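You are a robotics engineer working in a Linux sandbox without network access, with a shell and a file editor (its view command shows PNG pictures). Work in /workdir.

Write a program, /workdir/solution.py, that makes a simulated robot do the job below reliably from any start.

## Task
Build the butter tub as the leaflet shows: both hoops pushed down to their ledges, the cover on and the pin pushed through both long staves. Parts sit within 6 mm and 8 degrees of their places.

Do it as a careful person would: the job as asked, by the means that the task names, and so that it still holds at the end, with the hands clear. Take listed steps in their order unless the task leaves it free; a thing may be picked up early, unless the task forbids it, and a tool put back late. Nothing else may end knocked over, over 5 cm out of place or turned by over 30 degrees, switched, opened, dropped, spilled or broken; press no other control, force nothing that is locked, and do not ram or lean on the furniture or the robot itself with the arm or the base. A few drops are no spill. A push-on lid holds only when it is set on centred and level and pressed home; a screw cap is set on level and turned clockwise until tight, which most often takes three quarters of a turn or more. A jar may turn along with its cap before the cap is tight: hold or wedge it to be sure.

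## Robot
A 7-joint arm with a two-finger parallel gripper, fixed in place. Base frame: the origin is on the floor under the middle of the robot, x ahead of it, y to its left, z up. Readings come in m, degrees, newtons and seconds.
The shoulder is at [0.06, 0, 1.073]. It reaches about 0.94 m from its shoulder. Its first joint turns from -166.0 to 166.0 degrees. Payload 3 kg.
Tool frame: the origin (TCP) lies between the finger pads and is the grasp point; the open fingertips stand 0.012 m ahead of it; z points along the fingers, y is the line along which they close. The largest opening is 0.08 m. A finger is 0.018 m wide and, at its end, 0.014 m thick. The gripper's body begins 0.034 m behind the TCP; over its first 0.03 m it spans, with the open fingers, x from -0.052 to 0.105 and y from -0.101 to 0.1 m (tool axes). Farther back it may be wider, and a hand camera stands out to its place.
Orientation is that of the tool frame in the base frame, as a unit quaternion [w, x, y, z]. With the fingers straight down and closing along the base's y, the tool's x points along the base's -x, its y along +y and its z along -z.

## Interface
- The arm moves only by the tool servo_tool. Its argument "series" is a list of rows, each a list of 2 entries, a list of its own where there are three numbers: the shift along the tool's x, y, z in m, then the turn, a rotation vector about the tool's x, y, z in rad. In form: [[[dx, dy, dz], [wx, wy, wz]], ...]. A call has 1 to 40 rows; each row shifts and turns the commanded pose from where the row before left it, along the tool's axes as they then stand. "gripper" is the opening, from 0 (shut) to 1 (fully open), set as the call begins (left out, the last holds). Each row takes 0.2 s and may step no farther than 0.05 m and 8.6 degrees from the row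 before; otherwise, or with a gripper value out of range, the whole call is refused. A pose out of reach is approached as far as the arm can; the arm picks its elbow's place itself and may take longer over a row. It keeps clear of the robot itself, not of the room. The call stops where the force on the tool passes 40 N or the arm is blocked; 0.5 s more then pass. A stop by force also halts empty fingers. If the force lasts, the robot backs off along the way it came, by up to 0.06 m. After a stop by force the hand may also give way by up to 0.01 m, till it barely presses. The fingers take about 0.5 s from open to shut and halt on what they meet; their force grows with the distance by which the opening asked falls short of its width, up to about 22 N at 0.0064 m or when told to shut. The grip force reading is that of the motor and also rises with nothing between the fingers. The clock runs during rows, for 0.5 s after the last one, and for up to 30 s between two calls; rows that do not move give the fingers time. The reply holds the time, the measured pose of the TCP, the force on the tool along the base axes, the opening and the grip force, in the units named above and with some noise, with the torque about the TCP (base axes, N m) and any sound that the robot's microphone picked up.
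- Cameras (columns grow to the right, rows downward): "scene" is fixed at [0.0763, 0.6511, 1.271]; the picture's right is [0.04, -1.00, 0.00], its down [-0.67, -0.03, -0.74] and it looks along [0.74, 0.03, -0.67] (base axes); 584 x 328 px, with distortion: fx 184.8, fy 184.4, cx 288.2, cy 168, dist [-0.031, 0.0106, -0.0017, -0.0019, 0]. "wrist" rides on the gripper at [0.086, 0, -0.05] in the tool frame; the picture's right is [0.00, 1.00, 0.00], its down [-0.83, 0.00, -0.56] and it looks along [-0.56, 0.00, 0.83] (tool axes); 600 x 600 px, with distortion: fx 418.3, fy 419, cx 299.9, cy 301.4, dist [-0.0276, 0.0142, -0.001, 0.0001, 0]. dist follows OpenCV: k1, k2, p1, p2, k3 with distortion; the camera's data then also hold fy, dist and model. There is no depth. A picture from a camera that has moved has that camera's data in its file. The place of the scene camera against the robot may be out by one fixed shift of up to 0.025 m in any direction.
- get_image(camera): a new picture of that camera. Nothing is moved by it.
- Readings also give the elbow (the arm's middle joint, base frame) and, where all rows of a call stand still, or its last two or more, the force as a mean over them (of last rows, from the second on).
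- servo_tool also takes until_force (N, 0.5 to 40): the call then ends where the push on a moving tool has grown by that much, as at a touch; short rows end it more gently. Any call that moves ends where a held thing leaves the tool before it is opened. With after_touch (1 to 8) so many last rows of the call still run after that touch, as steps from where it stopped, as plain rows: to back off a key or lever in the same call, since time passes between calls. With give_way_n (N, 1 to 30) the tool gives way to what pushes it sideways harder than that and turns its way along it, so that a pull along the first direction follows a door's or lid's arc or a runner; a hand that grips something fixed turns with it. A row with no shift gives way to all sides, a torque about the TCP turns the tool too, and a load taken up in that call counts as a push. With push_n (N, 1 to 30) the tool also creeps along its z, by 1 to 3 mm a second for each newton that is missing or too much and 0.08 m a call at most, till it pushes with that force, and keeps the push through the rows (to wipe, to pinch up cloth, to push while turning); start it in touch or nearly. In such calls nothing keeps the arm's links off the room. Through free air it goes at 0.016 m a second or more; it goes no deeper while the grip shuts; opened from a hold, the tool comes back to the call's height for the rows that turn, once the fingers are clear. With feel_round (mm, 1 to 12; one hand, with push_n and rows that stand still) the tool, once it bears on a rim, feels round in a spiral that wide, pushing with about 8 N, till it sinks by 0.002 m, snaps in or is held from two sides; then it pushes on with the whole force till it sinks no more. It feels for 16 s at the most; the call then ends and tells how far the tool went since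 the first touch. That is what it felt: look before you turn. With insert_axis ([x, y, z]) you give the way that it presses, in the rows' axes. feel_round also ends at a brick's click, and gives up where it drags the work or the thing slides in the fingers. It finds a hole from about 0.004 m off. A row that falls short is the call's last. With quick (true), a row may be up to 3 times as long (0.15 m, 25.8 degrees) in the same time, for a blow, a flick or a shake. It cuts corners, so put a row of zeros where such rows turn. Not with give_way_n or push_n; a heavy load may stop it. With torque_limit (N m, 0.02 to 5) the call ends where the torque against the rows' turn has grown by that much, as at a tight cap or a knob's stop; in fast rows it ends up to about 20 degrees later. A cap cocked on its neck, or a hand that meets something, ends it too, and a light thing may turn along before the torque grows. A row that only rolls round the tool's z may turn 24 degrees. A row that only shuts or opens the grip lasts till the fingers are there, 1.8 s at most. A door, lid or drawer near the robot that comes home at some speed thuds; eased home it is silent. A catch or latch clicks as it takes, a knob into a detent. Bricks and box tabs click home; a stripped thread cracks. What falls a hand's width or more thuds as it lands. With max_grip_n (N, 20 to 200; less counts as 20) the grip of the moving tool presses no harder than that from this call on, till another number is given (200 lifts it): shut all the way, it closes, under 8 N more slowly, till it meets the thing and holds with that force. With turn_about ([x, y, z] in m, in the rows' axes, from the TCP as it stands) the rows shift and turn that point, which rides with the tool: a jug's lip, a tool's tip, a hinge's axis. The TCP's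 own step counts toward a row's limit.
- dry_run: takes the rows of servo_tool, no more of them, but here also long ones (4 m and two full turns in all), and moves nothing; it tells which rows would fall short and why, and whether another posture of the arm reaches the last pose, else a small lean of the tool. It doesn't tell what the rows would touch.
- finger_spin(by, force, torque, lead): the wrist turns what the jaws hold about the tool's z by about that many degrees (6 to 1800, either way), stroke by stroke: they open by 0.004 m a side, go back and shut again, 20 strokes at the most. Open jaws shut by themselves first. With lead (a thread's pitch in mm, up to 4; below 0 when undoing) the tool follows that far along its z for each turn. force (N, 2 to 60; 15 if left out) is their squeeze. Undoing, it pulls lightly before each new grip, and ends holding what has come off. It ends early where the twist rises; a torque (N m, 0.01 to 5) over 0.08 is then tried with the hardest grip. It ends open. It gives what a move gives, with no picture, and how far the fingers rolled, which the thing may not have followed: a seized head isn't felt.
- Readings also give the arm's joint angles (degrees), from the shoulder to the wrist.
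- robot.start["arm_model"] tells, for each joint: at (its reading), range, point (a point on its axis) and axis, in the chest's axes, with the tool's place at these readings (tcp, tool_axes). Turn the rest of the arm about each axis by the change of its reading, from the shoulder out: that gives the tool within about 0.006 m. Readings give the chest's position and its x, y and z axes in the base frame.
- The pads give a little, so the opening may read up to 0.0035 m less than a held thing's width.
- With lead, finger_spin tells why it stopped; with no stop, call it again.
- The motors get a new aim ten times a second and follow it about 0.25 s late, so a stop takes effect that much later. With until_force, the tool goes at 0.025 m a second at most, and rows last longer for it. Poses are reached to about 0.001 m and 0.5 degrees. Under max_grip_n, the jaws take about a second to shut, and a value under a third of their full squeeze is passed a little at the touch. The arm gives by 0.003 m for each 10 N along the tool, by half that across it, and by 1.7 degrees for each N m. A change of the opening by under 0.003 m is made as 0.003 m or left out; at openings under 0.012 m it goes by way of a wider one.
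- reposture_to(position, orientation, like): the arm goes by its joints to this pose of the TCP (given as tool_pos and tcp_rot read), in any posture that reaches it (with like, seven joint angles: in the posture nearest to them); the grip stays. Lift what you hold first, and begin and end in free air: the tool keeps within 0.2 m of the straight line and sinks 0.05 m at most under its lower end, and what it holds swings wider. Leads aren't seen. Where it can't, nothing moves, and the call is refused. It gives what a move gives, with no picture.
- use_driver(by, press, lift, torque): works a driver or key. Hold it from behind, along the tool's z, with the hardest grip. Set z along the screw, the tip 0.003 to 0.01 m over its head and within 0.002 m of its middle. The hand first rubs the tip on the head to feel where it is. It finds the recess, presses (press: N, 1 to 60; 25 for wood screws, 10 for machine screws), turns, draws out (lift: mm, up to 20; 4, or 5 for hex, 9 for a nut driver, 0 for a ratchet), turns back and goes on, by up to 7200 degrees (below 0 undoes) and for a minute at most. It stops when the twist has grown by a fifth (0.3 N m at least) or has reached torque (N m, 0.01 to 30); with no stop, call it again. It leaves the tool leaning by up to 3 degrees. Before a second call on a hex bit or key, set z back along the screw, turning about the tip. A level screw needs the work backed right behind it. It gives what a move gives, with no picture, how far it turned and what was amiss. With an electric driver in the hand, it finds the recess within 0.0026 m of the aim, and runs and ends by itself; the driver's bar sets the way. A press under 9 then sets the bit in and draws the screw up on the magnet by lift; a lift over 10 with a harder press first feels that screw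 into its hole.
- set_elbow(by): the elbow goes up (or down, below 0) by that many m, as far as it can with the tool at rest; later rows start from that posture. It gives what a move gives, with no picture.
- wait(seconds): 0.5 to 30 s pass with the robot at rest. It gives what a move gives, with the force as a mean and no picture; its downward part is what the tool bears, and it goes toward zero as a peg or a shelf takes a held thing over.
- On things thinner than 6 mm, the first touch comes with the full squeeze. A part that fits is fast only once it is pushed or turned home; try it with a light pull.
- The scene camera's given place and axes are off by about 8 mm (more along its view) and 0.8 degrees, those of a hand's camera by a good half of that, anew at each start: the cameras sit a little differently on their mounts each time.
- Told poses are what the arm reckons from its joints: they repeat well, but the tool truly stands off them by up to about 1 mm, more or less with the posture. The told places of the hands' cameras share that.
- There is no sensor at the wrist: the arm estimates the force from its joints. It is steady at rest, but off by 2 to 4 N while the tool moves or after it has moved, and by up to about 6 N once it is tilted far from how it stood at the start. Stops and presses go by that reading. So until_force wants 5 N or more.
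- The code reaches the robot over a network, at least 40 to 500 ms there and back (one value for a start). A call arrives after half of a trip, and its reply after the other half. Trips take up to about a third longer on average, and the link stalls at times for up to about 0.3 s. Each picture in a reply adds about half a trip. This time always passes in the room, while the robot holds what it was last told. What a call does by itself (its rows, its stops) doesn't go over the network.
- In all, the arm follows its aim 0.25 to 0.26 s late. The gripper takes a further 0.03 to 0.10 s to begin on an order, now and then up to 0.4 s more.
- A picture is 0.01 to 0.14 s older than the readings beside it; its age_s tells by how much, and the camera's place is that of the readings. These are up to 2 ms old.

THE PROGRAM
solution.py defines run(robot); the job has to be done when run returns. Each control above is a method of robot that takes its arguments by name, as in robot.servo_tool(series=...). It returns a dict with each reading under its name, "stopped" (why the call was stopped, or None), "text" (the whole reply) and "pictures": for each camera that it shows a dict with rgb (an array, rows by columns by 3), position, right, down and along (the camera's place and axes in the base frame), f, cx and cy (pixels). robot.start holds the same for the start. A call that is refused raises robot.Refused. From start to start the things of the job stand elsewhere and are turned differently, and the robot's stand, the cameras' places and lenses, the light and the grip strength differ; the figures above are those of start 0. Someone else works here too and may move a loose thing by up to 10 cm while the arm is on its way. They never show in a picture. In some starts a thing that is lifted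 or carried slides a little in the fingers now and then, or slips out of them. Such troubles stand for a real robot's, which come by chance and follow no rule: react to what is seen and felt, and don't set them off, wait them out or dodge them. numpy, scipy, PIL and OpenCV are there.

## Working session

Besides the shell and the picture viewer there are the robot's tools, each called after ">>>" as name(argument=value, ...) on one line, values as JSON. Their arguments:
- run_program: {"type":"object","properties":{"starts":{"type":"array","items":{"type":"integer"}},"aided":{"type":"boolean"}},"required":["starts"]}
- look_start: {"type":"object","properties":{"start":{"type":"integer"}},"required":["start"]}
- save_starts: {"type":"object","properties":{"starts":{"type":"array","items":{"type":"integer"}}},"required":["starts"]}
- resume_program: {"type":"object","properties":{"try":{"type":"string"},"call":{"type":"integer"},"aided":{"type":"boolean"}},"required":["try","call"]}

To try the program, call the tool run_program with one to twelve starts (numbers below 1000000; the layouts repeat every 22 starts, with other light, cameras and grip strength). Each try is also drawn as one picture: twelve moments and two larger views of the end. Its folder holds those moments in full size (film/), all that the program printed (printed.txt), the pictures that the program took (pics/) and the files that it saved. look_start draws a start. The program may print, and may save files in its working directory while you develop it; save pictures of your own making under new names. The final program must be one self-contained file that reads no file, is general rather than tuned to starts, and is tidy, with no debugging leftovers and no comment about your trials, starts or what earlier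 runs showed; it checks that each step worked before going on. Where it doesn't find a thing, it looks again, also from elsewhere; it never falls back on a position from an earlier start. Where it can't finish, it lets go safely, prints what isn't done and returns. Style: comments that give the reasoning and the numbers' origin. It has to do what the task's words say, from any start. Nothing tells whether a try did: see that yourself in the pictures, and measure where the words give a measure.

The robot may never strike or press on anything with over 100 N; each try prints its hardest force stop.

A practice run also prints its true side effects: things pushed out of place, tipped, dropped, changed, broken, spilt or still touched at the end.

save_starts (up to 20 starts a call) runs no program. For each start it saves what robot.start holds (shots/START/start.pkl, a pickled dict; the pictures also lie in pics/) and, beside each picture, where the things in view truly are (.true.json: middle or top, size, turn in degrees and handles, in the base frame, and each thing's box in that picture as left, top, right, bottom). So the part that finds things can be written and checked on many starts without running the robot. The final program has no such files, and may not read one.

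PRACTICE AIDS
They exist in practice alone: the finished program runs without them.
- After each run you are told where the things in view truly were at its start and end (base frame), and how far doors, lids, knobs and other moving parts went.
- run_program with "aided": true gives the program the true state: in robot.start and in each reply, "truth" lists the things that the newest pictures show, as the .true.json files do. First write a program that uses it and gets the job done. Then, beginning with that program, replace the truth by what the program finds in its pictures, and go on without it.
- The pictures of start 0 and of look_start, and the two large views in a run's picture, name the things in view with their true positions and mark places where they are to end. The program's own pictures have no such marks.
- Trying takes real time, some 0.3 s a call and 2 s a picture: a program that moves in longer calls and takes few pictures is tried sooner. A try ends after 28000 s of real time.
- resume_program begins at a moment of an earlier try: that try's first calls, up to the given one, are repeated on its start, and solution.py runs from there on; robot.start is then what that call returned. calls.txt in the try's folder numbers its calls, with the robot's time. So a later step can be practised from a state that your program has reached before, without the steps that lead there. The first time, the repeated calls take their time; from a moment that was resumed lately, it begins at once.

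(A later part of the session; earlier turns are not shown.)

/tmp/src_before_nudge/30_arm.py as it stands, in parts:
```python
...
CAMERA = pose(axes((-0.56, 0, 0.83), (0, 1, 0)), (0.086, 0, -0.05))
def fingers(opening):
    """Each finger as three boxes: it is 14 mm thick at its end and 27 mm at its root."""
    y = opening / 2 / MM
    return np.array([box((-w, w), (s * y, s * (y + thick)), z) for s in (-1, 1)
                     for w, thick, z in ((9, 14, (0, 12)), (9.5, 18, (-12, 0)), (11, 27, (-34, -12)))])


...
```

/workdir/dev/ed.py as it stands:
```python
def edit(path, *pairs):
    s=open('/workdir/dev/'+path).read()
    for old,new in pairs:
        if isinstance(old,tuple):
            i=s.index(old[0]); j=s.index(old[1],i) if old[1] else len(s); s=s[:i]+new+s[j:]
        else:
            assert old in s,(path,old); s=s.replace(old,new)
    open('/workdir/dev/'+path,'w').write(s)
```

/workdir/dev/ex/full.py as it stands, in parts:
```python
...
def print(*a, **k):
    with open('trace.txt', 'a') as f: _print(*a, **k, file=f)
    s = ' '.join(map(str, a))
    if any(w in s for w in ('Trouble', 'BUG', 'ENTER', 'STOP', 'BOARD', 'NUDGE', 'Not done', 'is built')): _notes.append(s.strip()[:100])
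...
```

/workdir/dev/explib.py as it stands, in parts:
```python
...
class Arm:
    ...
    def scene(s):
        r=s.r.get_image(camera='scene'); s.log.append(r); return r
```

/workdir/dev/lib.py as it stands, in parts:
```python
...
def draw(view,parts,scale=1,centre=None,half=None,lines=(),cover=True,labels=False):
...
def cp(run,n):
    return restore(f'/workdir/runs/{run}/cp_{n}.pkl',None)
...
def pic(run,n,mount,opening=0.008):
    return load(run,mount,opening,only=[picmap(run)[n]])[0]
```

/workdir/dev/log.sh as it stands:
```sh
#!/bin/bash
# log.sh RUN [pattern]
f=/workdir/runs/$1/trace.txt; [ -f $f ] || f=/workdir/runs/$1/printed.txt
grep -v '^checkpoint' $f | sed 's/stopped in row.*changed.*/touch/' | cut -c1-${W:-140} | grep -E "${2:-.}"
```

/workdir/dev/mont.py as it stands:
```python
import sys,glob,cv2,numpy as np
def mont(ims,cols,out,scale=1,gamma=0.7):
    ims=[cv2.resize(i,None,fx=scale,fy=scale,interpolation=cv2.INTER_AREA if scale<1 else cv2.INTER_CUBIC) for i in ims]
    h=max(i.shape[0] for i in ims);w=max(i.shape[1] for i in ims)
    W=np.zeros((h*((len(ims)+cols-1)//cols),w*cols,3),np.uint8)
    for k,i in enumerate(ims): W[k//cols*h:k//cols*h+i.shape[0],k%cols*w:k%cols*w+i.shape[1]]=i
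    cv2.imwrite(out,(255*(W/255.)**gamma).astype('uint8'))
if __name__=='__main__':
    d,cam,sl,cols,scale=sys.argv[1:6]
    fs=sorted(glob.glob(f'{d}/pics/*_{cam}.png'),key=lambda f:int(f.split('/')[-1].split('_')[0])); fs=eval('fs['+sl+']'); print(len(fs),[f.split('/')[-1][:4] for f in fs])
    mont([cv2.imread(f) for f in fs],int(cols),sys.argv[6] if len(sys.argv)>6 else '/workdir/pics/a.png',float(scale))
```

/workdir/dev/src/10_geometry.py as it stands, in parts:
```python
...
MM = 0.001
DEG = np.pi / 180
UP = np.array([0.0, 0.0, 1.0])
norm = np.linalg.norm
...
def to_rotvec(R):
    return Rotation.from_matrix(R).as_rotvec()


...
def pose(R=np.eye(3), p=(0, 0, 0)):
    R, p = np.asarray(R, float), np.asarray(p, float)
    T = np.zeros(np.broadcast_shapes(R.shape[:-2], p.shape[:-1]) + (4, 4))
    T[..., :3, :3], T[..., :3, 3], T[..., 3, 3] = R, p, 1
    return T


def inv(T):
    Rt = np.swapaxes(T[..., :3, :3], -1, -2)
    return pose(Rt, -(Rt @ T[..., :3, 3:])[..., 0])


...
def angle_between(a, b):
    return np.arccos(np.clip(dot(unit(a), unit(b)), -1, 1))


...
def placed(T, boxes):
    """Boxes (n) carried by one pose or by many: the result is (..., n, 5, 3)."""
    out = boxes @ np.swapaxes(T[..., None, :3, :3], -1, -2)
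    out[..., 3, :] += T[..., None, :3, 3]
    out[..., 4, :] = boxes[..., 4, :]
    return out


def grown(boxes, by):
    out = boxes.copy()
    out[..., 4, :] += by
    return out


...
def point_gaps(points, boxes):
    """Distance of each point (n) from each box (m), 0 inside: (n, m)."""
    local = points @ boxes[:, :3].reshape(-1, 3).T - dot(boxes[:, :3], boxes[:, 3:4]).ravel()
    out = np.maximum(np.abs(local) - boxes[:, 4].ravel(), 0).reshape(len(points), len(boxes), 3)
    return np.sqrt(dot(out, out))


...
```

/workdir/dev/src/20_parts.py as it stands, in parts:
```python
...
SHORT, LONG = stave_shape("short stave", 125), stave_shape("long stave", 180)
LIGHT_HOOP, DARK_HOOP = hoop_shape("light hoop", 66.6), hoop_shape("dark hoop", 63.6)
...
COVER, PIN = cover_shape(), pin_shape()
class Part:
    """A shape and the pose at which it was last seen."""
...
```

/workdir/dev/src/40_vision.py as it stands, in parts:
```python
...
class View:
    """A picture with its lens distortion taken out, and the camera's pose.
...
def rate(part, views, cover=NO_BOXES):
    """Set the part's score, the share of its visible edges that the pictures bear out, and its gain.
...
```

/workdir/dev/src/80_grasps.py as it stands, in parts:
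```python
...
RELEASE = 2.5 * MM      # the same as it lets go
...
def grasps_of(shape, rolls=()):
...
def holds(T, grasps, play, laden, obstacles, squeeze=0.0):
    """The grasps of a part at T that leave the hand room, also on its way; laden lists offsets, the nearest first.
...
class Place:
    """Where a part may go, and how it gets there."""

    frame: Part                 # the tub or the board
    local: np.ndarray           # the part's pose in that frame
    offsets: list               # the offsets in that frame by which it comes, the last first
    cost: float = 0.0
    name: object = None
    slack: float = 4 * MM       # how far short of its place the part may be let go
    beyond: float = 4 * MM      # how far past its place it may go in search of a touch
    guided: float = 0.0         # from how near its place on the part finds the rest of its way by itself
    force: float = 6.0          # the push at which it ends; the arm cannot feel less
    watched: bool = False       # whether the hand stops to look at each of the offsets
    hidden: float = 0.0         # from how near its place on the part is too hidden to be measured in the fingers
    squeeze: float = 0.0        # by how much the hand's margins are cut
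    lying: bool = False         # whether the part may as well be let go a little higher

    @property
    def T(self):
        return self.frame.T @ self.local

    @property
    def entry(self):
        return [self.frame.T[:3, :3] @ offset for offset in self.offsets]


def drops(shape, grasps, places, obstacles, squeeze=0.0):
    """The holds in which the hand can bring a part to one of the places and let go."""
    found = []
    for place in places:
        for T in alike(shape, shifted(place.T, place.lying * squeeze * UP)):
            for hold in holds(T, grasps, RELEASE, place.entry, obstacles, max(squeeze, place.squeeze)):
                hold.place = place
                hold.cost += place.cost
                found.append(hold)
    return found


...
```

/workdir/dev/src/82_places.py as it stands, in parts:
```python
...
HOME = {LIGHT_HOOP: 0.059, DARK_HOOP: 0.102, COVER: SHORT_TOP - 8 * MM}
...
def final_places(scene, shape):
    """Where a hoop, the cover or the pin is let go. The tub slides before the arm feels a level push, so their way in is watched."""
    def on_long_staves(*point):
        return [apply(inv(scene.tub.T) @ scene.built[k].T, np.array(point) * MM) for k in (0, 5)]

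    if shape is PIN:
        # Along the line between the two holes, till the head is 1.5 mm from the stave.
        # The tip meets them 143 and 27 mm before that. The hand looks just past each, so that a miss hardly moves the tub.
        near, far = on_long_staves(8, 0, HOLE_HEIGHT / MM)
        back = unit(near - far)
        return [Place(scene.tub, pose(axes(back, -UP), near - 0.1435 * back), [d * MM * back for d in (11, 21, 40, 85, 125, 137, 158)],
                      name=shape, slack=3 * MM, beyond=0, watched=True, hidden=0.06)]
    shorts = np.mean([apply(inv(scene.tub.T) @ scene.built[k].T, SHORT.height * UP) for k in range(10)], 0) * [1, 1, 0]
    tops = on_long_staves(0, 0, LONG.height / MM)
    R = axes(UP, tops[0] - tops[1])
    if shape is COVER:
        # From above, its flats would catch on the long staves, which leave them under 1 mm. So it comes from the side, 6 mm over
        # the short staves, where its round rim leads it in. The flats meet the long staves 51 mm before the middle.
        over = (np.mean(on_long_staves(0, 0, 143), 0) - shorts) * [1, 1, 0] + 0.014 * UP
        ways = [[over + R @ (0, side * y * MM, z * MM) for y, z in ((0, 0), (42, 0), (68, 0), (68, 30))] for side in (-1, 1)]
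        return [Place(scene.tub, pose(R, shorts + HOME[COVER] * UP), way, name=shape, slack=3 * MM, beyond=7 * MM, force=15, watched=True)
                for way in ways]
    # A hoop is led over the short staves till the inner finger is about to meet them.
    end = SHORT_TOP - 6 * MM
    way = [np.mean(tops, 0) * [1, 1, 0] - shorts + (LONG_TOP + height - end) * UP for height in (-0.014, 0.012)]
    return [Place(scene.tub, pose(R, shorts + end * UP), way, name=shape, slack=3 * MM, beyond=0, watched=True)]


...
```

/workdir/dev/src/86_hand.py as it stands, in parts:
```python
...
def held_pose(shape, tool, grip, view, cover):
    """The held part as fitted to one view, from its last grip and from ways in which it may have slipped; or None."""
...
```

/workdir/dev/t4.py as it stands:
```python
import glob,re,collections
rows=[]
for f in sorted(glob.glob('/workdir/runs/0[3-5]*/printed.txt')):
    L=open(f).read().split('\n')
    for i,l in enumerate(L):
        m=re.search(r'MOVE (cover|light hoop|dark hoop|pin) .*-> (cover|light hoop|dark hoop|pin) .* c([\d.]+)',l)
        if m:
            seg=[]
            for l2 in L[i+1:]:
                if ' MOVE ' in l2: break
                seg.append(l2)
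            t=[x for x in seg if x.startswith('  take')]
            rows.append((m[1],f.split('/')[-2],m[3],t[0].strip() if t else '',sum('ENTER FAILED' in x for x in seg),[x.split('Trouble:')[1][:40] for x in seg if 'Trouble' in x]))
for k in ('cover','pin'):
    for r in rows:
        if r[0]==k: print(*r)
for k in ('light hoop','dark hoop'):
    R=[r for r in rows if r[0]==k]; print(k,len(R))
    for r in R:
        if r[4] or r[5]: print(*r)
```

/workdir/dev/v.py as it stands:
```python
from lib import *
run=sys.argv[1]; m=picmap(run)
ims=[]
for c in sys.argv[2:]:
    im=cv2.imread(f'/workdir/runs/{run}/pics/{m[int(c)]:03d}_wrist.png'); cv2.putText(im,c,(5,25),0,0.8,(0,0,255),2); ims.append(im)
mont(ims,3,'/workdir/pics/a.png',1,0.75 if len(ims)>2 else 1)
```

```bash
cd /workdir/dev && sed -i "s#for f in sorted(glob.glob('/workdir/runs/0\[3-5\]\*/printed.txt')):#for f in sorted(glob.glob('/workdir/runs/0[3-5]*/trace.txt')):#" t4.py && python t4.py | cut -c1-220 | sed 's/take //; s/  */ /g'
```

```text
cover 034_start4 0.5 w16 at [ 3. 0. 33.] way [-0.26 0. -0.97] down -0.97 0 []
cover 034_start5 0.5 w16 at [ 3. 0. 33.] way [-0.26 0. -0.97] down -0.99 0 []
cover 034_start6 0.8 w16 at [-15. 0. 33.] way [ 0.26 0. -0.97] down -0.97 1 []
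cover 035_start10 0.1 w16 at [ 0. 0. 32.] way [ 0. 0. -1.] down -1.00 0 []
cover 035_start11 0.1 w16 at [ 0. 0. 32.] way [ 0. 0. -1.] down -1.00 4 []
cover 035_start8 0.1 w16 at [ 0. 0. 32.] way [ 0. 0. -1.] down -1.00 5 []
cover 035_start9 0.2 w16 at [12. 0. 32.] way [ 0. 0. -1.] down -0.98 0 []
cover 038_start12 0.3 w16 at [-3. 0. 33.] way [ 0.26 0. -0.97] down -0.96 0 []
cover 038_start13 0.1 w16 at [ 0. 0. 32.] way [ 0. 0. -1.] down -1.00 0 []
cover 038_start14 0.1 w16 at [ 0. 0. 32.] way [ 0. 0. -1.] down -1.00 0 []
cover 038_start17 0.1 w16 at [ 0. 0. 32.] way [ 0. 0. -1.] down -0.98 0 []
cover 040_start15 0.3 w16 at [ 3. 0. 33.] way [-0.26 0. -0.97] down -0.99 0 []
cover 040_start16 0.1 w16 at [ 0. 0. 32.] way [ 0. 0. -1.] down -1.00 0 []
cover 040_start19 0.1 w16 at [ 0. 0. 32.] way [ 0. 0. -1.] down -1.00 0 []
cover 040_start20 0.1 w16 at [ 0. 0. 32.] way [ 0. 0. -1.] down -0.98 0 []
cover 040_start21 0.1 w16 at [ 0. 0. 32.] way [ 0. 0. -1.] down -1.00 0 []
cover 041_start0 0.4 w16 at [ 3. 0. 33.] way [-0.26 0. -0.97] down -0.96 0 []
cover 041_start18 0.4 w16 at [-12. 0. 32.] way [ 0. 0. -1.] down -1.00 0 []
cover 041_start201 0.1 w16 at [ 0. 0. 32.] way [ 0. 0. -1.] down -1.00 0 []
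cover 041_start214 0.1 w16 at [ 0. 0. 32.] way [ 0. 0. -1.] down -1.00 0 []
cover 041_start230 0.1 w16 at [ 0. 0. 32.] way [ 0. 0. -1.] down -1.00 1 [' held as it is, the cover cannot be put ', ' held as it is, the cover cannot be put ', ' held as it is, the cover cannot be put ']
cover 041_start230 0.1 w16 at [ 0. 0. 32.] way [ 0. 0. -1.] down -1.00 1 []
cover 043_start227 0.4 w16 at [-12. 0. 32.] way [ 0. 0. -1.] down -1.00 0 []
cover 043_start238 0.3 w16 at [-12. 0. 32.] way [ 0. 0. -1.] down -1.00 0 [' the cover has slid to the ends of the f']
cover 043_start238 0.1 w16 at [ 0. 0. 32.] way [ 0. 0. -1.] down -1.00 0 []
cover 043_start245 0.9 w16 at [ 6. 0. 34.] way [-0.5 0. -0.87] down -0.87 0 []
cover 043_start257 0.3 w16 at [ 3. 0. 33.] way [-0.26 0. -0.97] down -0.99 0 []
cover 043_start263 0.1 w16 at [ 0. 0. 32.] way [ 0. 0. -1.] down -1.00 0 []
cover 045_start264 1.7 w16 at [ 6. 0. 34.] way [ 0.5 0. -0.87] down -0.87 2 [' the tub has moved']
cover 045_start264 0.1 w16 at [ 0. 0. 32.] way [ 0. 0. -1.] down -1.00 0 []
cover 045_start265 0.1 w16 at [ 0. 0. 32.] way [ 0. 0. -1.] down -1.00 0 []
cover 045_start266 0.1 w16 at [ 0. 0. 32.] way [ 0. 0. -1.] down -0.98 0 []
cover 045_start267 1.0 w16 at [ 6. 0. 34.] way [-0.5 0. -0.87] down -0.87 0 []
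cover 045_start268 0.6 w16 at [ 3. 0. 33.] way [-0.26 0. -0.97] down -0.97 0 []
cover 045_start269 0.4 w16 at [ 3. 0. 33.] way [-0.26 0. -0.97] down -0.99 0 []
cover 045_start270 0.8 w16 at [-15. 0. 33.] way [ 0.26 0. -0.97] down -0.97 0 []
cover 045_start271 0.3 w16 at [-3. 0. 33.] way [ 0.26 0. -0.97] down -0.97 0 []
cover 048_start272 0.1 w16 at [ 0. 0. 32.] way [ 0. 0. -1.] down -1.00 0 []
cover 048_start273 0.2 w16 at [12. 0. 32.] way [ 0. 0. -1.] down -0.98 0 []
cover 048_start274 0.1 w16 at [ 0. 0. 32.] way [ 0. 0. -1.] down -1.00 0 []
cover 048_start275 0.1 w16 at [ 0. 0. 32.] way [ 0. 0. -1.] down -1.00 0 []
cover 048_start276 0.3 w16 at [-3. 0. 33.] way [ 0.26 0. -0.97] down -0.97 0 []
cover 048_start277 0.1 w16 at [ 0. 0. 32.] way [ 0. 0. -1.] down -1.00 0 [' no pin can be taken', ' no pin can be taken', ' the pin was not where it had been seen', ' no pin can be taken']
cover 049_start280 0.1 w16 at [ 0. 0. 32.] way [ 0. 0. -1.] down -1.00 0 []
cover 049_start281 0.1 w16 at [ 0. 0. 32.] way [ 0. 0. -1.] down -0.98 0 []
cover 049_start282 0.3 w16 at [-12. 0. 32.] way [ 0. 0. -1.] down -1.00 0 []
cover 049_start283 0.1 w16 at [ 0. 0. 32.] way [ 0. 0. -1.] down -1.00 0 []
cover 049_start285 0.1 w16 at [ 0. 0. 32.] way [ 0. 0. -1.] down -1.00 0 [' the cover slipped out of the fingers']
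cover 049_start285 0.2 w16 at [12. 0. 32.] way [ 0. 0. -1.] down -1.00 0 []
cover 049_start299 0.1 w16 at [ 0. 0. 32.] way [ 0. 0. -1.] down -1.00 0 []
cover 049_start301 0.3 w16 at [ 3. 0. 33.] way [-0.26 0. -0.97] down -0.99 0 []
cover 052_start286 1.7 w16 at [-6. 0. 34.] way [-0.5 0. -0.87] down -0.87 3 [' held as it is, the cover cannot be put ', ' held as it is, the cover cannot be put ', ' held as it is, the cover cannot be put ', '
cover 052_start286 0.1 w16 at [ 0. 0. 32.] way [ 0. 0. -1.] down -1.00 0 []
cover 052_start287 0.2 w16 at [ 0. 0. 32.] way [ 0. 0. -1.] down -1.00 0 []
cover 052_start289 1.9 w16 at [ 6. 0. 34.] way [-0.5 0. -0.87] down -0.87 0 []
cover 052_start290 0.5 w16 at [ 3. 0. 33.] way [-0.26 0. -0.97] down -0.97 0 []
cover 052_start291 0.4 w16 at [-3. 0. 33.] way [ 0.26 0. -0.97] down -0.99 0 []
cover 052_start292 0.8 w16 at [-15. 0. 33.] way [ 0.26 0. -0.97] down -0.97 0 [' the cover slipped out of the fingers']
cover 052_start292 0.7 w16 at [ 3. 0. 33.] way [-0.26 0. -0.97] down -0.97 0 []
cover 052_start293 0.3 w16 at [-3. 0. 33.] way [ 0.26 0. -0.97] down -0.97 0 []
pin 034_start4 0.3 w20 at [ -7. 0. 165.] way [ 0.79 0. -0.62] down -0.81 0 []
pin 034_start5 0.6 w20 at [ -7. 0. 165.] way [ 0.79 0. -0.62] down -0.81 1 []
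pin 034_start6 0.6 w20 at [ -6. 0. 162.] way [ 0.97 0. -0.26] down -0.97 0 []
pin 035_start10 0.5 w20 at [ -7. 0. 165.] way [ 0.79 0. -0.62] down -0.81 0 []
pin 035_start11 0.2 w20 at [ -4. 0. 163.] way [ 0.79 0. -0.62] down -0.79 1 []
pin 035_start8 0.6 w20 at [ -6. 0. 162.] way [ 0.97 0. -0.26] down -0.98 0 []
pin 035_start9 0.2 w20 at [ -4. 0. 163.] way [ 0.79 0. -0.62] down -0.79 0 []
pin 038_start12 0.5 w20 at [ -7. 0. 165.] way [ 0.79 0. -0.62] down -0.81 4 [' the tub is not where it was']
pin 038_start12 0.6 w20 at [ -7. 0. 165.] way [ 0.79 0. -0.62] down -0.81 2 []
pin 038_start13 0.2 w20 at [ -4. 0. 163.] way [ 0.79 0. -0.62] down -0.79 0 []
pin 038_start14 0.3 w20 at [ -4. 0. 163.] way [ 0.79 0. -0.62] down -0.79 0 []
pin 038_start17 1.1 w20 at [ -7. 0. 160.] way [ 1. 0. -0.] down -1.00 shallow 1 []
pin 040_start15 0.2 w20 at [ -4. 0. 163.] way [ 0.79 0. -0.62] down -0.79 0 []
pin 040_start16 0.3 w20 at [ -4. 0. 163.] way [ 0.79 0. -0.62] down -0.79 0 [' the pin slipped out of the fingers']
pin 040_start16 0.4 w20 at [ -4. 0. 164.] way [ 0.71 0. -0.71] down -0.71 0 []
pin 040_start19 0.5 0 [' the pin was not where it had been seen']
pin 040_start19 0.4 w20 at [ -7. 0. 165.] way [ 0.79 0. -0.62] down -0.81 0 []
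pin 040_start20 0.3 w20 at [ -4. 0. 163.] way [ 0.79 0. -0.62] down -0.79 0 []
pin 040_start21 0.5 w20 at [ -7. 0. 165.] way [ 0.79 0. -0.62] down -0.81 0 []
pin 041_start0 0.8 w20 at [ -6. 0. 162.] way [ 0.97 0. -0.26] down -0.98 0 []
pin 041_start18 0.5 w20 at [ -7. 0. 164.] way [ 0.87 0. -0.5 ] down -0.89 0 []
pin 041_start201 0.2 w20 at [ -4. 0. 163.] way [ 0.79 0. -0.62] down -0.79 0 []
pin 041_start214 0.3 w20 at [ -4. 0. 163.] way [ 0.79 0. -0.62] down -0.79 0 []
pin 041_start230 0.4 w20 at [ -7. 0. 165.] way [ 0.79 0. -0.62] down -0.81 0 []
pin 043_start227 0.5 w20 at [ -7. 0. 165.] way [ 0.79 0. -0.62] down -0.81 0 []
pin 043_start238 0.6 w20 at [ -7. 0. 164.] way [ 0.87 0. -0.5 ] down -0.88 0 []
pin 043_start245 0.2 w20 at [ -4. 0. 163.] way [ 0.79 0. -0.62] down -0.79 0 []
pin 043_start257 0.7 w20 at [ -7. 0. 164.] way [ 0.87 0. -0.5 ] down -0.87 0 []
pin 043_start263 0.2 w20 at [ -4. 0. 163.] way [ 0.79 0. -0.62] down -0.79 0 []
pin 045_start264 0.5 w20 at [ -7. 0. 165.] way [ 0.79 0. -0.62] down -0.81 0 [' the pin slipped out of the fingers']
pin 045_start264 0.4 w20 at [ -7. 0. 165.] way [ 0.79 0. -0.62] down -0.81 0 []
pin 045_start265 0.6 w20 at [ -6. 0. 162.] way [ 0.97 0. -0.26] down -0.98 0 []
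pin 045_start266 0.3 w20 at [ -4. 0. 163.] way [ 0.79 0. -0.62] down -0.79 0 []
pin 045_start267 0.3 w20 at [ -4. 0. 163.] way [ 0.79 0. -0.62] down -0.79 0 []
pin 045_start268 0.7 w20 at [ -7. 0. 165.] way [ 0.79 0. -0.62] down -0.81 0 []
pin 045_start269 0.7 w20 at [ -4. 0. 163.] way [ 0.79 0. -0.62] down -0.75 0 []
pin 045_start270 0.5 w20 at [ -6. 0. 162.] way [ 0.97 0. -0.26] down -0.97 0 []
pin 045_start271 0.4 w20 at [ -7. 0. 165.] way [ 0.79 0. -0.62] down -0.81 0 []
pin 048_start272 0.6 w20 at [ -6. 0. 162.] way [ 0.97 0. -0.26] down -0.98 0 []
pin 048_start273 0.2 w20 at [ -4. 0. 163.] way [ 0.79 0. -0.62] down -0.78 0 []
pin 048_start274 0.3 w20 at [ -7. 0. 165.] way [ 0.79 0. -0.62] down -0.81 0 []
pin 048_start275 0.2 w20 at [ -4. 0. 163.] way [ 0.79 0. -0.62] down -0.79 0 [' the tub has moved']
pin 048_start275 0.5 w20 at [ -7. 0. 165.] way [ 0.79 0. -0.62] down -0.81 0 []
pin 048_start276 0.6 w20 at [ -7. 0. 165.] way [ 0.79 0. -0.62] down -0.81 0 []
pin 048_start277 0.4 0 [' the pin was not where it had been seen']
pin 048_start277 0.2 0 [' the pin was not where it had been seen']
pin 048_start277 0.5 0 [' the pin was not where it had been seen']
pin 049_start280 0.3 w20 at [ -4. 0. 163.] way [ 0.79 0. -0.62] down -0.79 0 []
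pin 049_start281 1.0 w20 at [ -4. 0. 160.] way [ 1. 0. -0.] down -1.00 0 [' the pin slipped out of the fingers']
pin 049_start281 0.6 w20 at [ -6. 0. 162.] way [ 0.97 0. -0.26] down -0.98 0 []
pin 049_start282 0.6 w20 at [ -6. 0. 162.] way [ 0.97 0. -0.26] down -0.97 0 []
pin 049_start283 0.5 w20 at [ -7. 0. 165.] way [ 0.79 0. -0.62] down -0.81 0 []
pin 049_start285 0.2 w20 at [ -4. 0. 163.] way [ 0.79 0. -0.62] down -0.79 0 []
pin 049_start299 0.2 w20 at [ -4. 0. 163.] way [ 0.79 0. -0.62] down -0.79 0 [' the tub has moved']
pin 049_start299 0.6 w20 at [ -7. 0. 165.] way [ 0.79 0. -0.62] down -0.81 0 [' the tub is not where it was']
pin 049_start299 0.5 w20 at [ -7. 0. 165.] way [ 0.79 0. -0.62] down -0.81 0 []
pin 049_start301 0.7 w20 at [ -6. 0. 162.] way [ 0.97 0. -0.26] down -0.97 0 []
pin 052_start286 0.6 w20 at [ -7. 0. 165.] way [ 0.79 0. -0.62] down -0.81 0 []
pin 052_start287 0.7 w20 at [ -6. 0. 162.] way [ 0.97 0. -0.26] down -0.97 0 []
pin 052_start289 0.2 w20 at [ -4. 0. 163.] way [ 0.79 0. -0.62] down -0.79 0 []
pin 052_start290 0.4 w20 at [ -7. 0. 164.] way [ 0.87 0. -0.5 ] down -0.88 0 []
pin 052_start291 0.6 w20 at [ -9. 0. 162.] way [ 0.97 0. -0.26] down -0.97 shallow 0 [' the pin slipped out of the fingers']
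pin 052_start291 0.7 w20 at [ -6. 0. 162.] way [ 0.97 0. -0.26] down -0.97 0 []
pin 052_start292 0.9 w20 at [ -6. 0. 162.] way [ 0.97 0. -0.26] down -0.97 0 [' the pin slipped out of the fingers']
pin 052_start292 0.7 w20 at [ -6. 0. 162.] way [ 0.97 0. -0.26] down -0.97 0 []
pin 052_start293 0.3 w20 at [ -7. 0. 165.] way [ 0.79 0. -0.62] down -0.81 0 []
light hoop 61
light hoop 035_start0 0.3 w5 at [69. 0. 21.] way [ 0. 0. -1.] down -1.00 0 [' the light hoop seems to have moved']
light hoop 035_start0 0.3 0 [' seen closely, the light hoop cannot be ']
light hoop 040_start16 0.3 w5 at [69. 0. 21.] way [ 0. 0. -1.] down -1.00 0 [' the light hoop slipped out of the finge']
light hoop 041_start18 0.3 w5 at [69. 0. 21.] way [ 0. 0. -1.] down -1.00 0 [' the light hoop slipped out of the finge']
light hoop 045_start264 0.3 0 [' the light hoop was not where it had bee']
light hoop 045_start265 0.3 w5 at [69. 0. 21.] way [ 0. 0. -1.] down -1.00 0 [' the light hoop seems to have moved']
light hoop 045_start265 0.3 0 [' the light hoop was not where it had bee']
dark hoop 54
```

```bash
cd /workdir/dev && cat > e1.py <<'E'
from ed import edit
edit('src/80_grasps.py',
 ("""    lying: bool = False         # whether the part may as well be let go a little higher
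""","""    lying: bool = False         # whether the part may as well be let go a little higher
    lean: float = np.pi         # how far from straight down the hand may point
"""),
 ("""            for hold in holds(T, grasps, RELEASE, place.entry, obstacles, max(squeeze, place.squeeze)):
                hold.place = place
                hold.cost += place.cost
                found.append(hold)
""","""            for hold in holds(T, grasps, RELEASE, place.entry, obstacles, max(squeeze, place.squeeze)):
                if angle_between(T[:3, :3] @ hold.grasp[:3, 2], -UP) < place.lean:
                    hold.place = place
                    hold.cost += place.cost
                    found.append(hold)
"""))
edit('src/82_places.py',
 ("""        over = (np.mean(""","""        # In a hand that leans by 30 degrees, it is seen too poorly for that.
        over = (np.mean("""),
 ("""        return [Place(scene.tub, pose(R, shorts + HOME[COVER] * UP), way, name=shape, slack=3 * MM, beyond=7 * MM, force=15, watched=True)
                for way in ways]
""","""        return [Place(scene.tub, pose(R, shorts + HOME[COVER] * UP), way, name=shape, slack=3 * MM, beyond=7 * MM,
                      force=15, watched=True, lean=24 * DEG) for way in ways]
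"""))
E
python e1.py; W=200 ./log.sh 052_start293 '.' | awk '/^\[3[89][0-9] |^\[4[0-9][0-9] /{p=1} /^\[5[0-9][0-9] /{p=0} p' | head -80
```

```text
[417 t580 c86] Trouble: the short stave does not go in
   held s0.94   [419 t580 c86] in hand gap 41.0 True [-0.2  0.7  0.1] [ 1.8 -0.1 10.3]
   held s0.96   [424 t585 c86] in hand gap 41.0 True [ 0.1 -0.9  2.5] [-0.  0.  7.]
   held s0.96   [427 t586 c87] in hand gap 41.0 True [-0.  0. -0.] [0. 0. 0.]
   feel short 29.6 F [ 1.7 -0.1  0.9] touch
   feel short 1.6 F [ 0.7 -0.1  1.7] None
  [429 t590 c87] ENTER FAILED
   held s0.96   [432 t592 c87] in hand gap 41.0 True [ 0. -0.  0.] [-0. -0. -0.]
   feel short 29.6 F [-2.1  1.2  2.7] touch
   feel short 1.5 F [-0.2  1.2  1.4] None
  [434 t596 c87] ENTER FAILED
   held s0.97   [437 t597 c87] in hand gap 41.0 True [ 0. -0.  0.] [-0. -0. -0.]
   feel short 29.8 F [-0.1  0.2  2.8] touch
  [439 t601 c87] ENTER FAILED
   held s0.97   [441 t602 c87] in hand gap 41.0 True [-0.  0. -0.] [0. 0. 0.]
   feel short 29.6 F [ 1.7 -0.8  3.7] touch
  [443 t606 c87] ENTER FAILED
   held s0.97   [445 t607 c87] in hand gap 41.0 True [-0.  0. -0.] [0. 0. 0.]
   feel short 29.7 F [-0.3 -0.3  3.4] touch
  [447 t610 c87] ENTER FAILED
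   held s0.78   [449 t611 c87] in hand gap 41.0 True [ 0.  -0.9 -0. ] [-0.  0.  7.]
   held s0.97   [452 t613 c87] in hand gap 41.0 True [0.1 0.8 0. ] [-0.  -0.1 -7. ]
   held s0.98   [455 t615 c87] in hand gap 41.0 True [ 0.5 -2.5 -0. ] [-0.  0. 21.]
   held s0.89   [458 t617 c87] in hand gap 41.0 True [ 0.  0. -0.] [-0. -0. -0.]
   feel short 29.6 F [-1.2  0.5  2.7] touch
  [460 t621 c87] ENTER FAILED
[460 t621 c87] Trouble: the short stave does not go in
[460 t621 c88] Trouble: held as it is, the short stave cannot be put there
   feel short 21.0 F [-2.1  4.4  1.4] touch
   update light hoop True s0.76 6 [ 0.2 -0.5  0.4] [-0.   0.1 -0. ]
   update dark hoop True s0.82 6 [-0.2 -0.1  0.4] [-0.1 -0.1  0. ]
   update cover True s0.77 6 [-0.5 -0.2  0.8] [-0.   0.2 -0. ]
   update pin True s0.82 6 [-1.   0.3 -0.8] [-0.   0.   0.8]
[492 t673 c91] SEARCH 7 missing {} strays 0 UNSEEN [('short stave', [-335.0, -81.0, 16.0], 81), ('wrapped cheese', [681.0, -156.0, 10.0], 0), ('pasta box', [701.0, -61.0, 20.0], 0)] UNTRUE []
   tub True s0.69 [-0.  0.  0.] [ 0. -0. -0.]
   tub True s0.71 [0. 0. 0.] [0. 0. 0.]
  TUB doubt [] 0:0.78(-0.8,0.5) 1:0.61(-1.3,-0.5) 2:0.86(-1.4,0.3) 4:0.58(-1.0,0.9) 5:0.73(-1.1,0.5)
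```

```bash
cd /workdir/dev && W=200 ./log.sh 052_start293 '.' | grep -n "" | awk -F: '/\[417 /{print $1}'; W=200 ./log.sh 052_start293 '.' | grep -B48 '^\[417 '; python v.py 052_start293 $(grep get_image /workdir/runs/052_start293/calls.txt | awk '$1>365 && $1<435{print $1}' | sed -n '1p;3p;4p;5p;6p;$p')
```

```text
108
109
[288 t400 c76] MOVE short stave (-375,-135,62) up [0. 0. 1.] -> 4 (-52,38,67) c1.5
   update short stave True s0.70 2 [-0.6 -0.5 -0. ] [-0.1  0.3  0.1]
  take w8 at [  4.  -4. 121.] way [ 0.    0.1  -0.99] down -0.99 
   glance [ 0.3 -0.1  0.1]
   held s0.64   [306 t425 c77] in hand gap 7.3 True [0.8 0.7 0.6] [0.1 0.2 0.4]
   held s0.67   [311 t434 c78] in hand gap 7.2 True [-0.7 -0.6 -1.1] [0.5 0.1 0.1]
   tub True s0.79 [-0.1  0.3  0. ] [-0. -0. -0.]
   feel short 4.3 F [-0.9  0.6  1.6] touch
   tub True s0.66 [ 0.1 -0.5  0. ] [ 0.  -0.   0.3]
   tub True s0.73 [-0. -0.  0.] [-0.  0.  0.]
  TUB doubt [] 0:0.83(-0.8,1.3) 1:0.82(-1.4,1.1) 4:0.80(-1.3,1.3) 5:0.72(-1.2,0.8)
[323 t454 c79] MOVE short stave (-155,-135,62) up [-0.  0.  1.] -> 2 (20,60,67) c0.5
   update short stave True s0.78 2 [ 0.3  0.2 -0.1] [ 0.  -0.2  0.5]
  take w8 at [  4.   0. 111.] way [ 0.  0. -1.] down -1.00 
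   glance [ 0.3 -0.3 -0.2]
   held s0.80   [344 t484 c80] in hand gap 7.5 True [ 0.  -0.2 -0.1] [-0.1 -0.1 -0.3]
   held s0.71   [349 t490 c81] in hand gap 7.5 True [1.1 0.4 0.1] [-0.2 -0.  -0.3]
   tub True s0.77 [-0.1  0.   0. ] [ 0.   0.  -0.1]
   feel short 4.2 F [-2.2  0.9  1. ] touch
   tub True s0.58 [0.1 0.  0. ] [0.  0.  0.1]
   tub True s0.65 [0. 0. 0.] [ 0. -0. -0.]
  TUB doubt [] 0:0.56(-0.7,0.0) 1:0.73(-1.4,0.4) 2:0.87(-1.3,-0.3) 4:0.31(-0.9,-0.2) 5:0.66(-1.3,-0.1)
[361 t509 c83] MOVE short stave (-200,-30,28) up [ 0.93 -0.09  0.35] -> None (-155,-135,62) c2.1
   update short stave True s0.90 2 [ 0.4  0.1 -0.5] [ 0.1 -0.3  0.2]
  take w42 at [17.  0. 43.] way [-0.87  0.   -0.5 ] down -0.98 
   glance [ 0.2 -0.1 -0.1]
   held s0.93   [380 t534 c84] in hand gap 41.0 True [-5.6 -5.   4.7] [-3.6  6.   7.1]
   held s0.94   [386 t545 c85] in hand gap 41.0 True [ 0.1 -0.9  0. ] [-0.  -0.1  7. ]
   held s0.87   [389 t547 c85] in hand gap 41.0 True [-0.  0. -0.] [0. 0. 0.]
   feel short 27.0 F [-1.   1.7  1.8] touch
  [391 t551 c85] ENTER FAILED
   held s0.94   [393 t552 c85] in hand gap 41.0 True [ 0. -0.  0.] [-0.  -0.1 -0. ]
   feel short 27.0 F [-1.   0.3  2.2] touch
  [395 t556 c85] ENTER FAILED
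   held s0.94   [397 t557 c85] in hand gap 41.0 True [ 0. -0.  0.] [-0. -0. -0.]
   feel short 27.2 F [-0.6  3.1  4.2] touch
  [399 t561 c85] ENTER FAILED
   held s0.95   [401 t562 c85] in hand gap 41.0 True [-0.  0. -0.] [0.  0.1 0. ]
   feel short 26.4 F [-0.3  1.7  1.9] touch
  [403 t566 c85] ENTER FAILED
   held s0.95   [405 t566 c85] in hand gap 41.0 True [ 0. -0.  0.] [-0.  -0.1 -0. ]
   feel short 27.1 F [-1.7  1.5  3.3] touch
  [407 t571 c85] ENTER FAILED
   held s0.59   [409 t571 c86] in hand gap 41.0 True [ 0.  -0.8 -0. ] [0.  0.1 7. ]
   held s0.95   [412 t573 c86] in hand gap 41.0 True [0.1 0.8 0.1] [-0.  -0.1 -7. ]
   held s0.95   [415 t575 c86] in hand gap 41.0 True [ 0.  -0.   0.1] [-0.  -0.1 -0. ]
   feel short 27.1 F [-1.7  1.5  2.9] touch
  [417 t580 c86] ENTER FAILED
[417 t580 c86] Trouble: the short stave does not go in
```

View /workdir/pics/a.png

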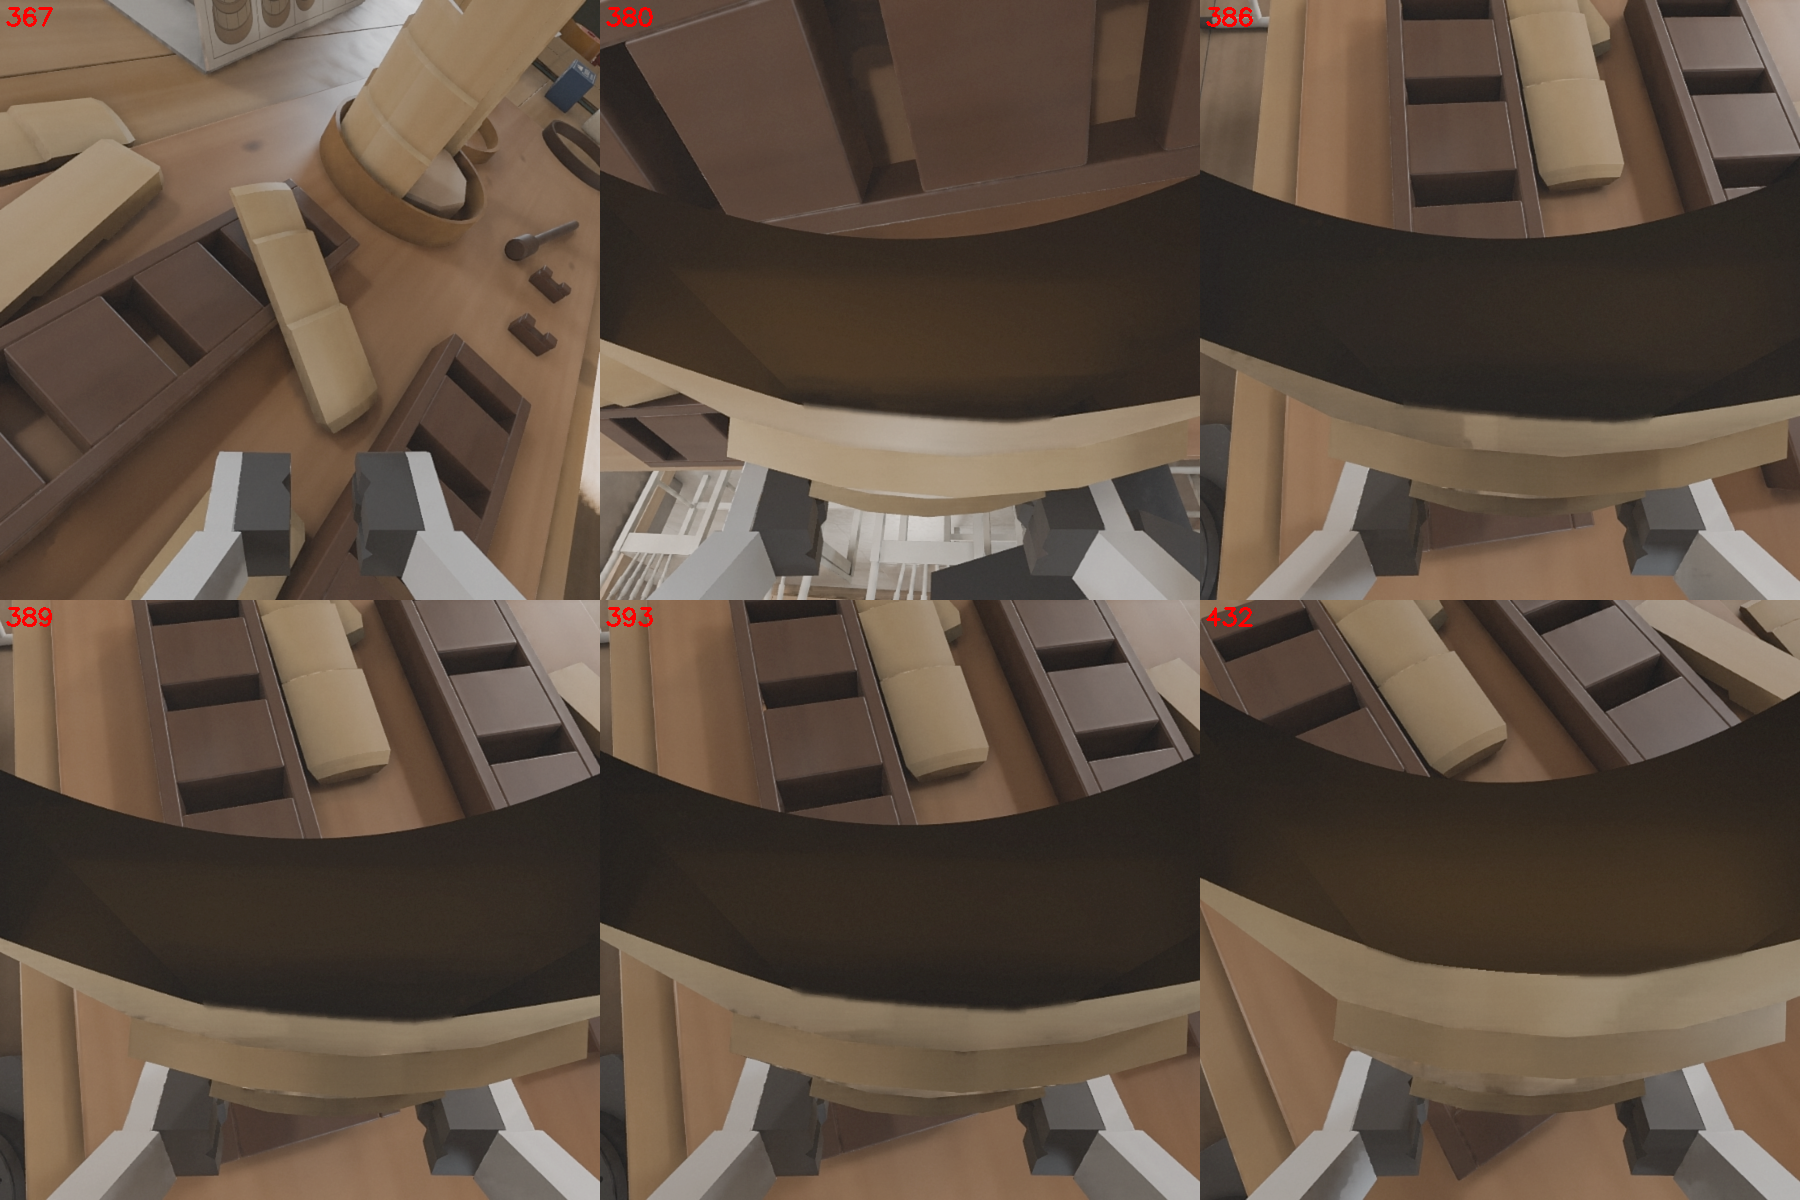

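```bash
cd /workdir/dev && cat src/30_arm.py | head -80; cat > t4.py <<'E'
from lib import *
for sh in (SHORT,LONG,PIN,COVER,LIGHT_HOOP):
    g=grasps_of(sh); eye=(g.T@CAMERA)[:,:3,3]; d=point_gaps(eye,sh.boxes).min(1)
    print(sh.name,len(g),[(k,int((d<k*MM).sum())) for k in (15,20,25,30,35,40,50)])
E
python t4.py
```

```text
# ------------------------------------------------------------------ the arm's kinematics and bulk
# Link vectors with all joints at 0, as they follow from robot.start["arm_model"].

SHOULDER = np.array([0.06, 0.0, 1.073])
UPPER_ARM = np.array([0.0825, 0.0, 0.316])
FOREARM = np.array([-0.0825, 0.0, 0.384])
WRIST_TO_TCP = np.array([-0.088, 0.0, 0.207])
LIMITS = DEG * np.array([[-164, 164], [-99, 99], [-164, 164], [6, 174],
                         [-164, 164], [-33, 179], [-209, 119]], float)
FULL_OPENING = 0.08

# The hand in the tool frame. The outer spans are the data sheet's; the steps
# between them were measured in pictures of the hand.
HAND = np.array([
    box((-21, 21), (-101, 101), (-64, -34)),     # body, near the fingers
    box((-26, 26), (-104, 102), (-104, -64)),    # body, behind
    box((-32, 32), (-70, 70), (-104, -76)),      # body, round the flange
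    box((-52, -20), (-23, 23), (-95, -46)),      # box on its back
    box((72, 106), (-17, 17), (-85, -44)),       # camera
    box((30, 80), (-8, 8), (-108, -66)),         # camera's stalk
    box((-45, 45), (-102, 45), (-158, -100)),    # flange with its grip
])
WRIST_BULK = np.array([box((-132, 48), (-56, 56), (-82, 51))])
FOREARM_BULK = np.array([box((-56, 56), (-60, 130), (-260, 53))])
# The robot's own column, the pole on the back left corner of its stand, and that stand, in the base frame.
ROBOT_BULK = np.array([box((-160, 150), (-95, 95), (700, 1200)), box((-200, -145), (142, 198), (700, 1800)),
                       box((-160, 160), (-150, 150), (600, 760))])
# The wrist camera in the tool frame: its right, down and along axes and its place.
CAMERA = pose(axes((-0.56, 0, 0.83), (0, 1, 0)), (0.086, 0, -0.05))


def fingers(opening):
    """Each finger as three boxes: it is 14 mm thick at its end and 27 mm at its root."""
    y = opening / 2 / MM
    return np.array([box((-w, w), (s * y, s * (y + thick)), z) for s in (-1, 1)
                     for w, thick, z in ((9, 14, (0, 12)), (9.5, 18, (-12, 0)), (11, 27, (-34, -12)))])


def hand_boxes(opening):
    return np.concatenate([fingers(opening), HAND])


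def chain(q):
    """The frames after each joint, and the places of elbow, wrist and TCP."""
    frames = [rot(2, q[..., 0])]
    for joint, axis in enumerate((1, 2, 1, 2, 1, 2), 1):
        frames.append(frames[-1] @ rot(axis, q[..., joint]))
    elbow = SHOULDER + frames[2] @ UPPER_ARM
    wrist = elbow + frames[3] @ FOREARM
    return frames, elbow, wrist, wrist + frames[5] @ WRIST_TO_TCP


def tool_pose(q):
    frames, _, _, tcp = chain(q)
    return pose(frames[6], tcp)


def joint_axes(q):
    """The direction of each joint's axis, and a point on it."""
    frames, elbow, wrist, tcp = chain(q)
    return np.array([F[:, 2 - k % 2] for k, F in enumerate(frames)]), np.array([SHOULDER] * 3 + [elbow, wrist, wrist, tcp])


def clears_pole(q):
    """The arm itself keeps the middle of its elbow 0.15 m from the pole's axis."""
    return norm((chain(q)[1] - ROBOT_BULK[1, 3])[..., :2], axis=-1) > 0.158


def link_boxes(q):
    frames, _, wrist, _ = chain(q)
    return np.concatenate([placed(pose(frames[5], wrist), WRIST_BULK),
                           placed(pose(frames[4], wrist), FOREARM_BULK)], -3)


def joint_room(q):
    return np.minimum(q - LIMITS[:, 0], LIMITS[:, 1] - q)


def posture_cost(q):
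    """Low for an upright elbow, far from the joints' stops and from full stretch (joint 4 at 27 degrees)."""
short stave 2125 [(15, 14), (20, 40), (25, 108), (30, 157), (35, 207), (40, 265), (50, 416)]
long stave 2850 [(15, 23), (20, 62), (25, 126), (30, 205), (35, 324), (40, 442), (50, 677)]
pin 189 [(15, 0), (20, 7), (25, 24), (30, 31), (35, 33), (40, 33), (50, 51)]
cover 70 [(15, 0), (20, 0), (25, 0), (30, 2), (35, 4), (40, 6), (50, 10)]
light hoop 14 [(15, 0), (20, 0), (25, 0), (30, 0), (35, 0), (40, 0), (50, 0)]
```

```bash
cd /workdir/dev && cat > t4.py <<'E'
from lib import *
run='052_start293'
j=cp(run,361); cal=j.arm.calibration
g=grasps_of(SHORT)
k=np.flatnonzero((norm(g.T[:,:3,3]-np.array([17,0,43])*MM,axis=1)<1.2*MM)&(norm(g.T[:,:3,2]-(-0.87,0,-0.5),axis=1)<0.02)&(g.T[:,2,0]>0))
print(k,g.T[k][:,:3,3],point_gaps((g.T[k]@CAMERA)[:,:3,3],SHORT.boxes).min(1), cal.mount[:3,3])
grip=inv(g.T[k[0]])
ims=[]
for c in (380,386,393):
    v=pic(run,c,cal); v=View.__new__(View); v.__dict__=pic(run,c,cal,opening=None).__dict__
    tool=v.T@inv(CAMERA@cal.mount)
    cover=placed(tool,grown(fingers(0.042),-0.5*MM))
    h=held_pose(SHORT,tool,grip,v,cover)
    p0=rate(Part(SHORT,tool@grip),[v],cover); print(c,'at grip',p0.score,p0.shown)
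    if h:
        D=inv(tool@grip)@h.T; print(h.score,h.shown,D[:3,3]*1e3,to_rotvec(D[:3,:3])/DEG)
    ims.append(draw(v,[p0]+([h] if h else []),cover=False))
mont(ims,3,'/workdir/pics/a.png',1,1)
E
python t4.py
```

```text
[124] [[0.0168 0.     0.0434]] [0.0201] [-0.0053 -0.0003  0.0112]
380 at grip 0.02902406692782321 2889.7537349006516
0.9406879584071944 475.8297826272911 [-1.7667  2.5282  3.5292] [ 1.8169  6.0017 -3.5654]
386 at grip 0.05265478519203921 2889.753734900079
0.4900396340969395 1889.7905038568529 [0.2277 1.5752 3.594 ] [0.0768 0.2491 1.4423]
393 at grip 0.10847992271468837 2889.7537349007866
0.9525960649451752 604.1361339135061 [-2.6202 -0.0002  5.7308] [-0.0002  4.9962 -0.0002]
```

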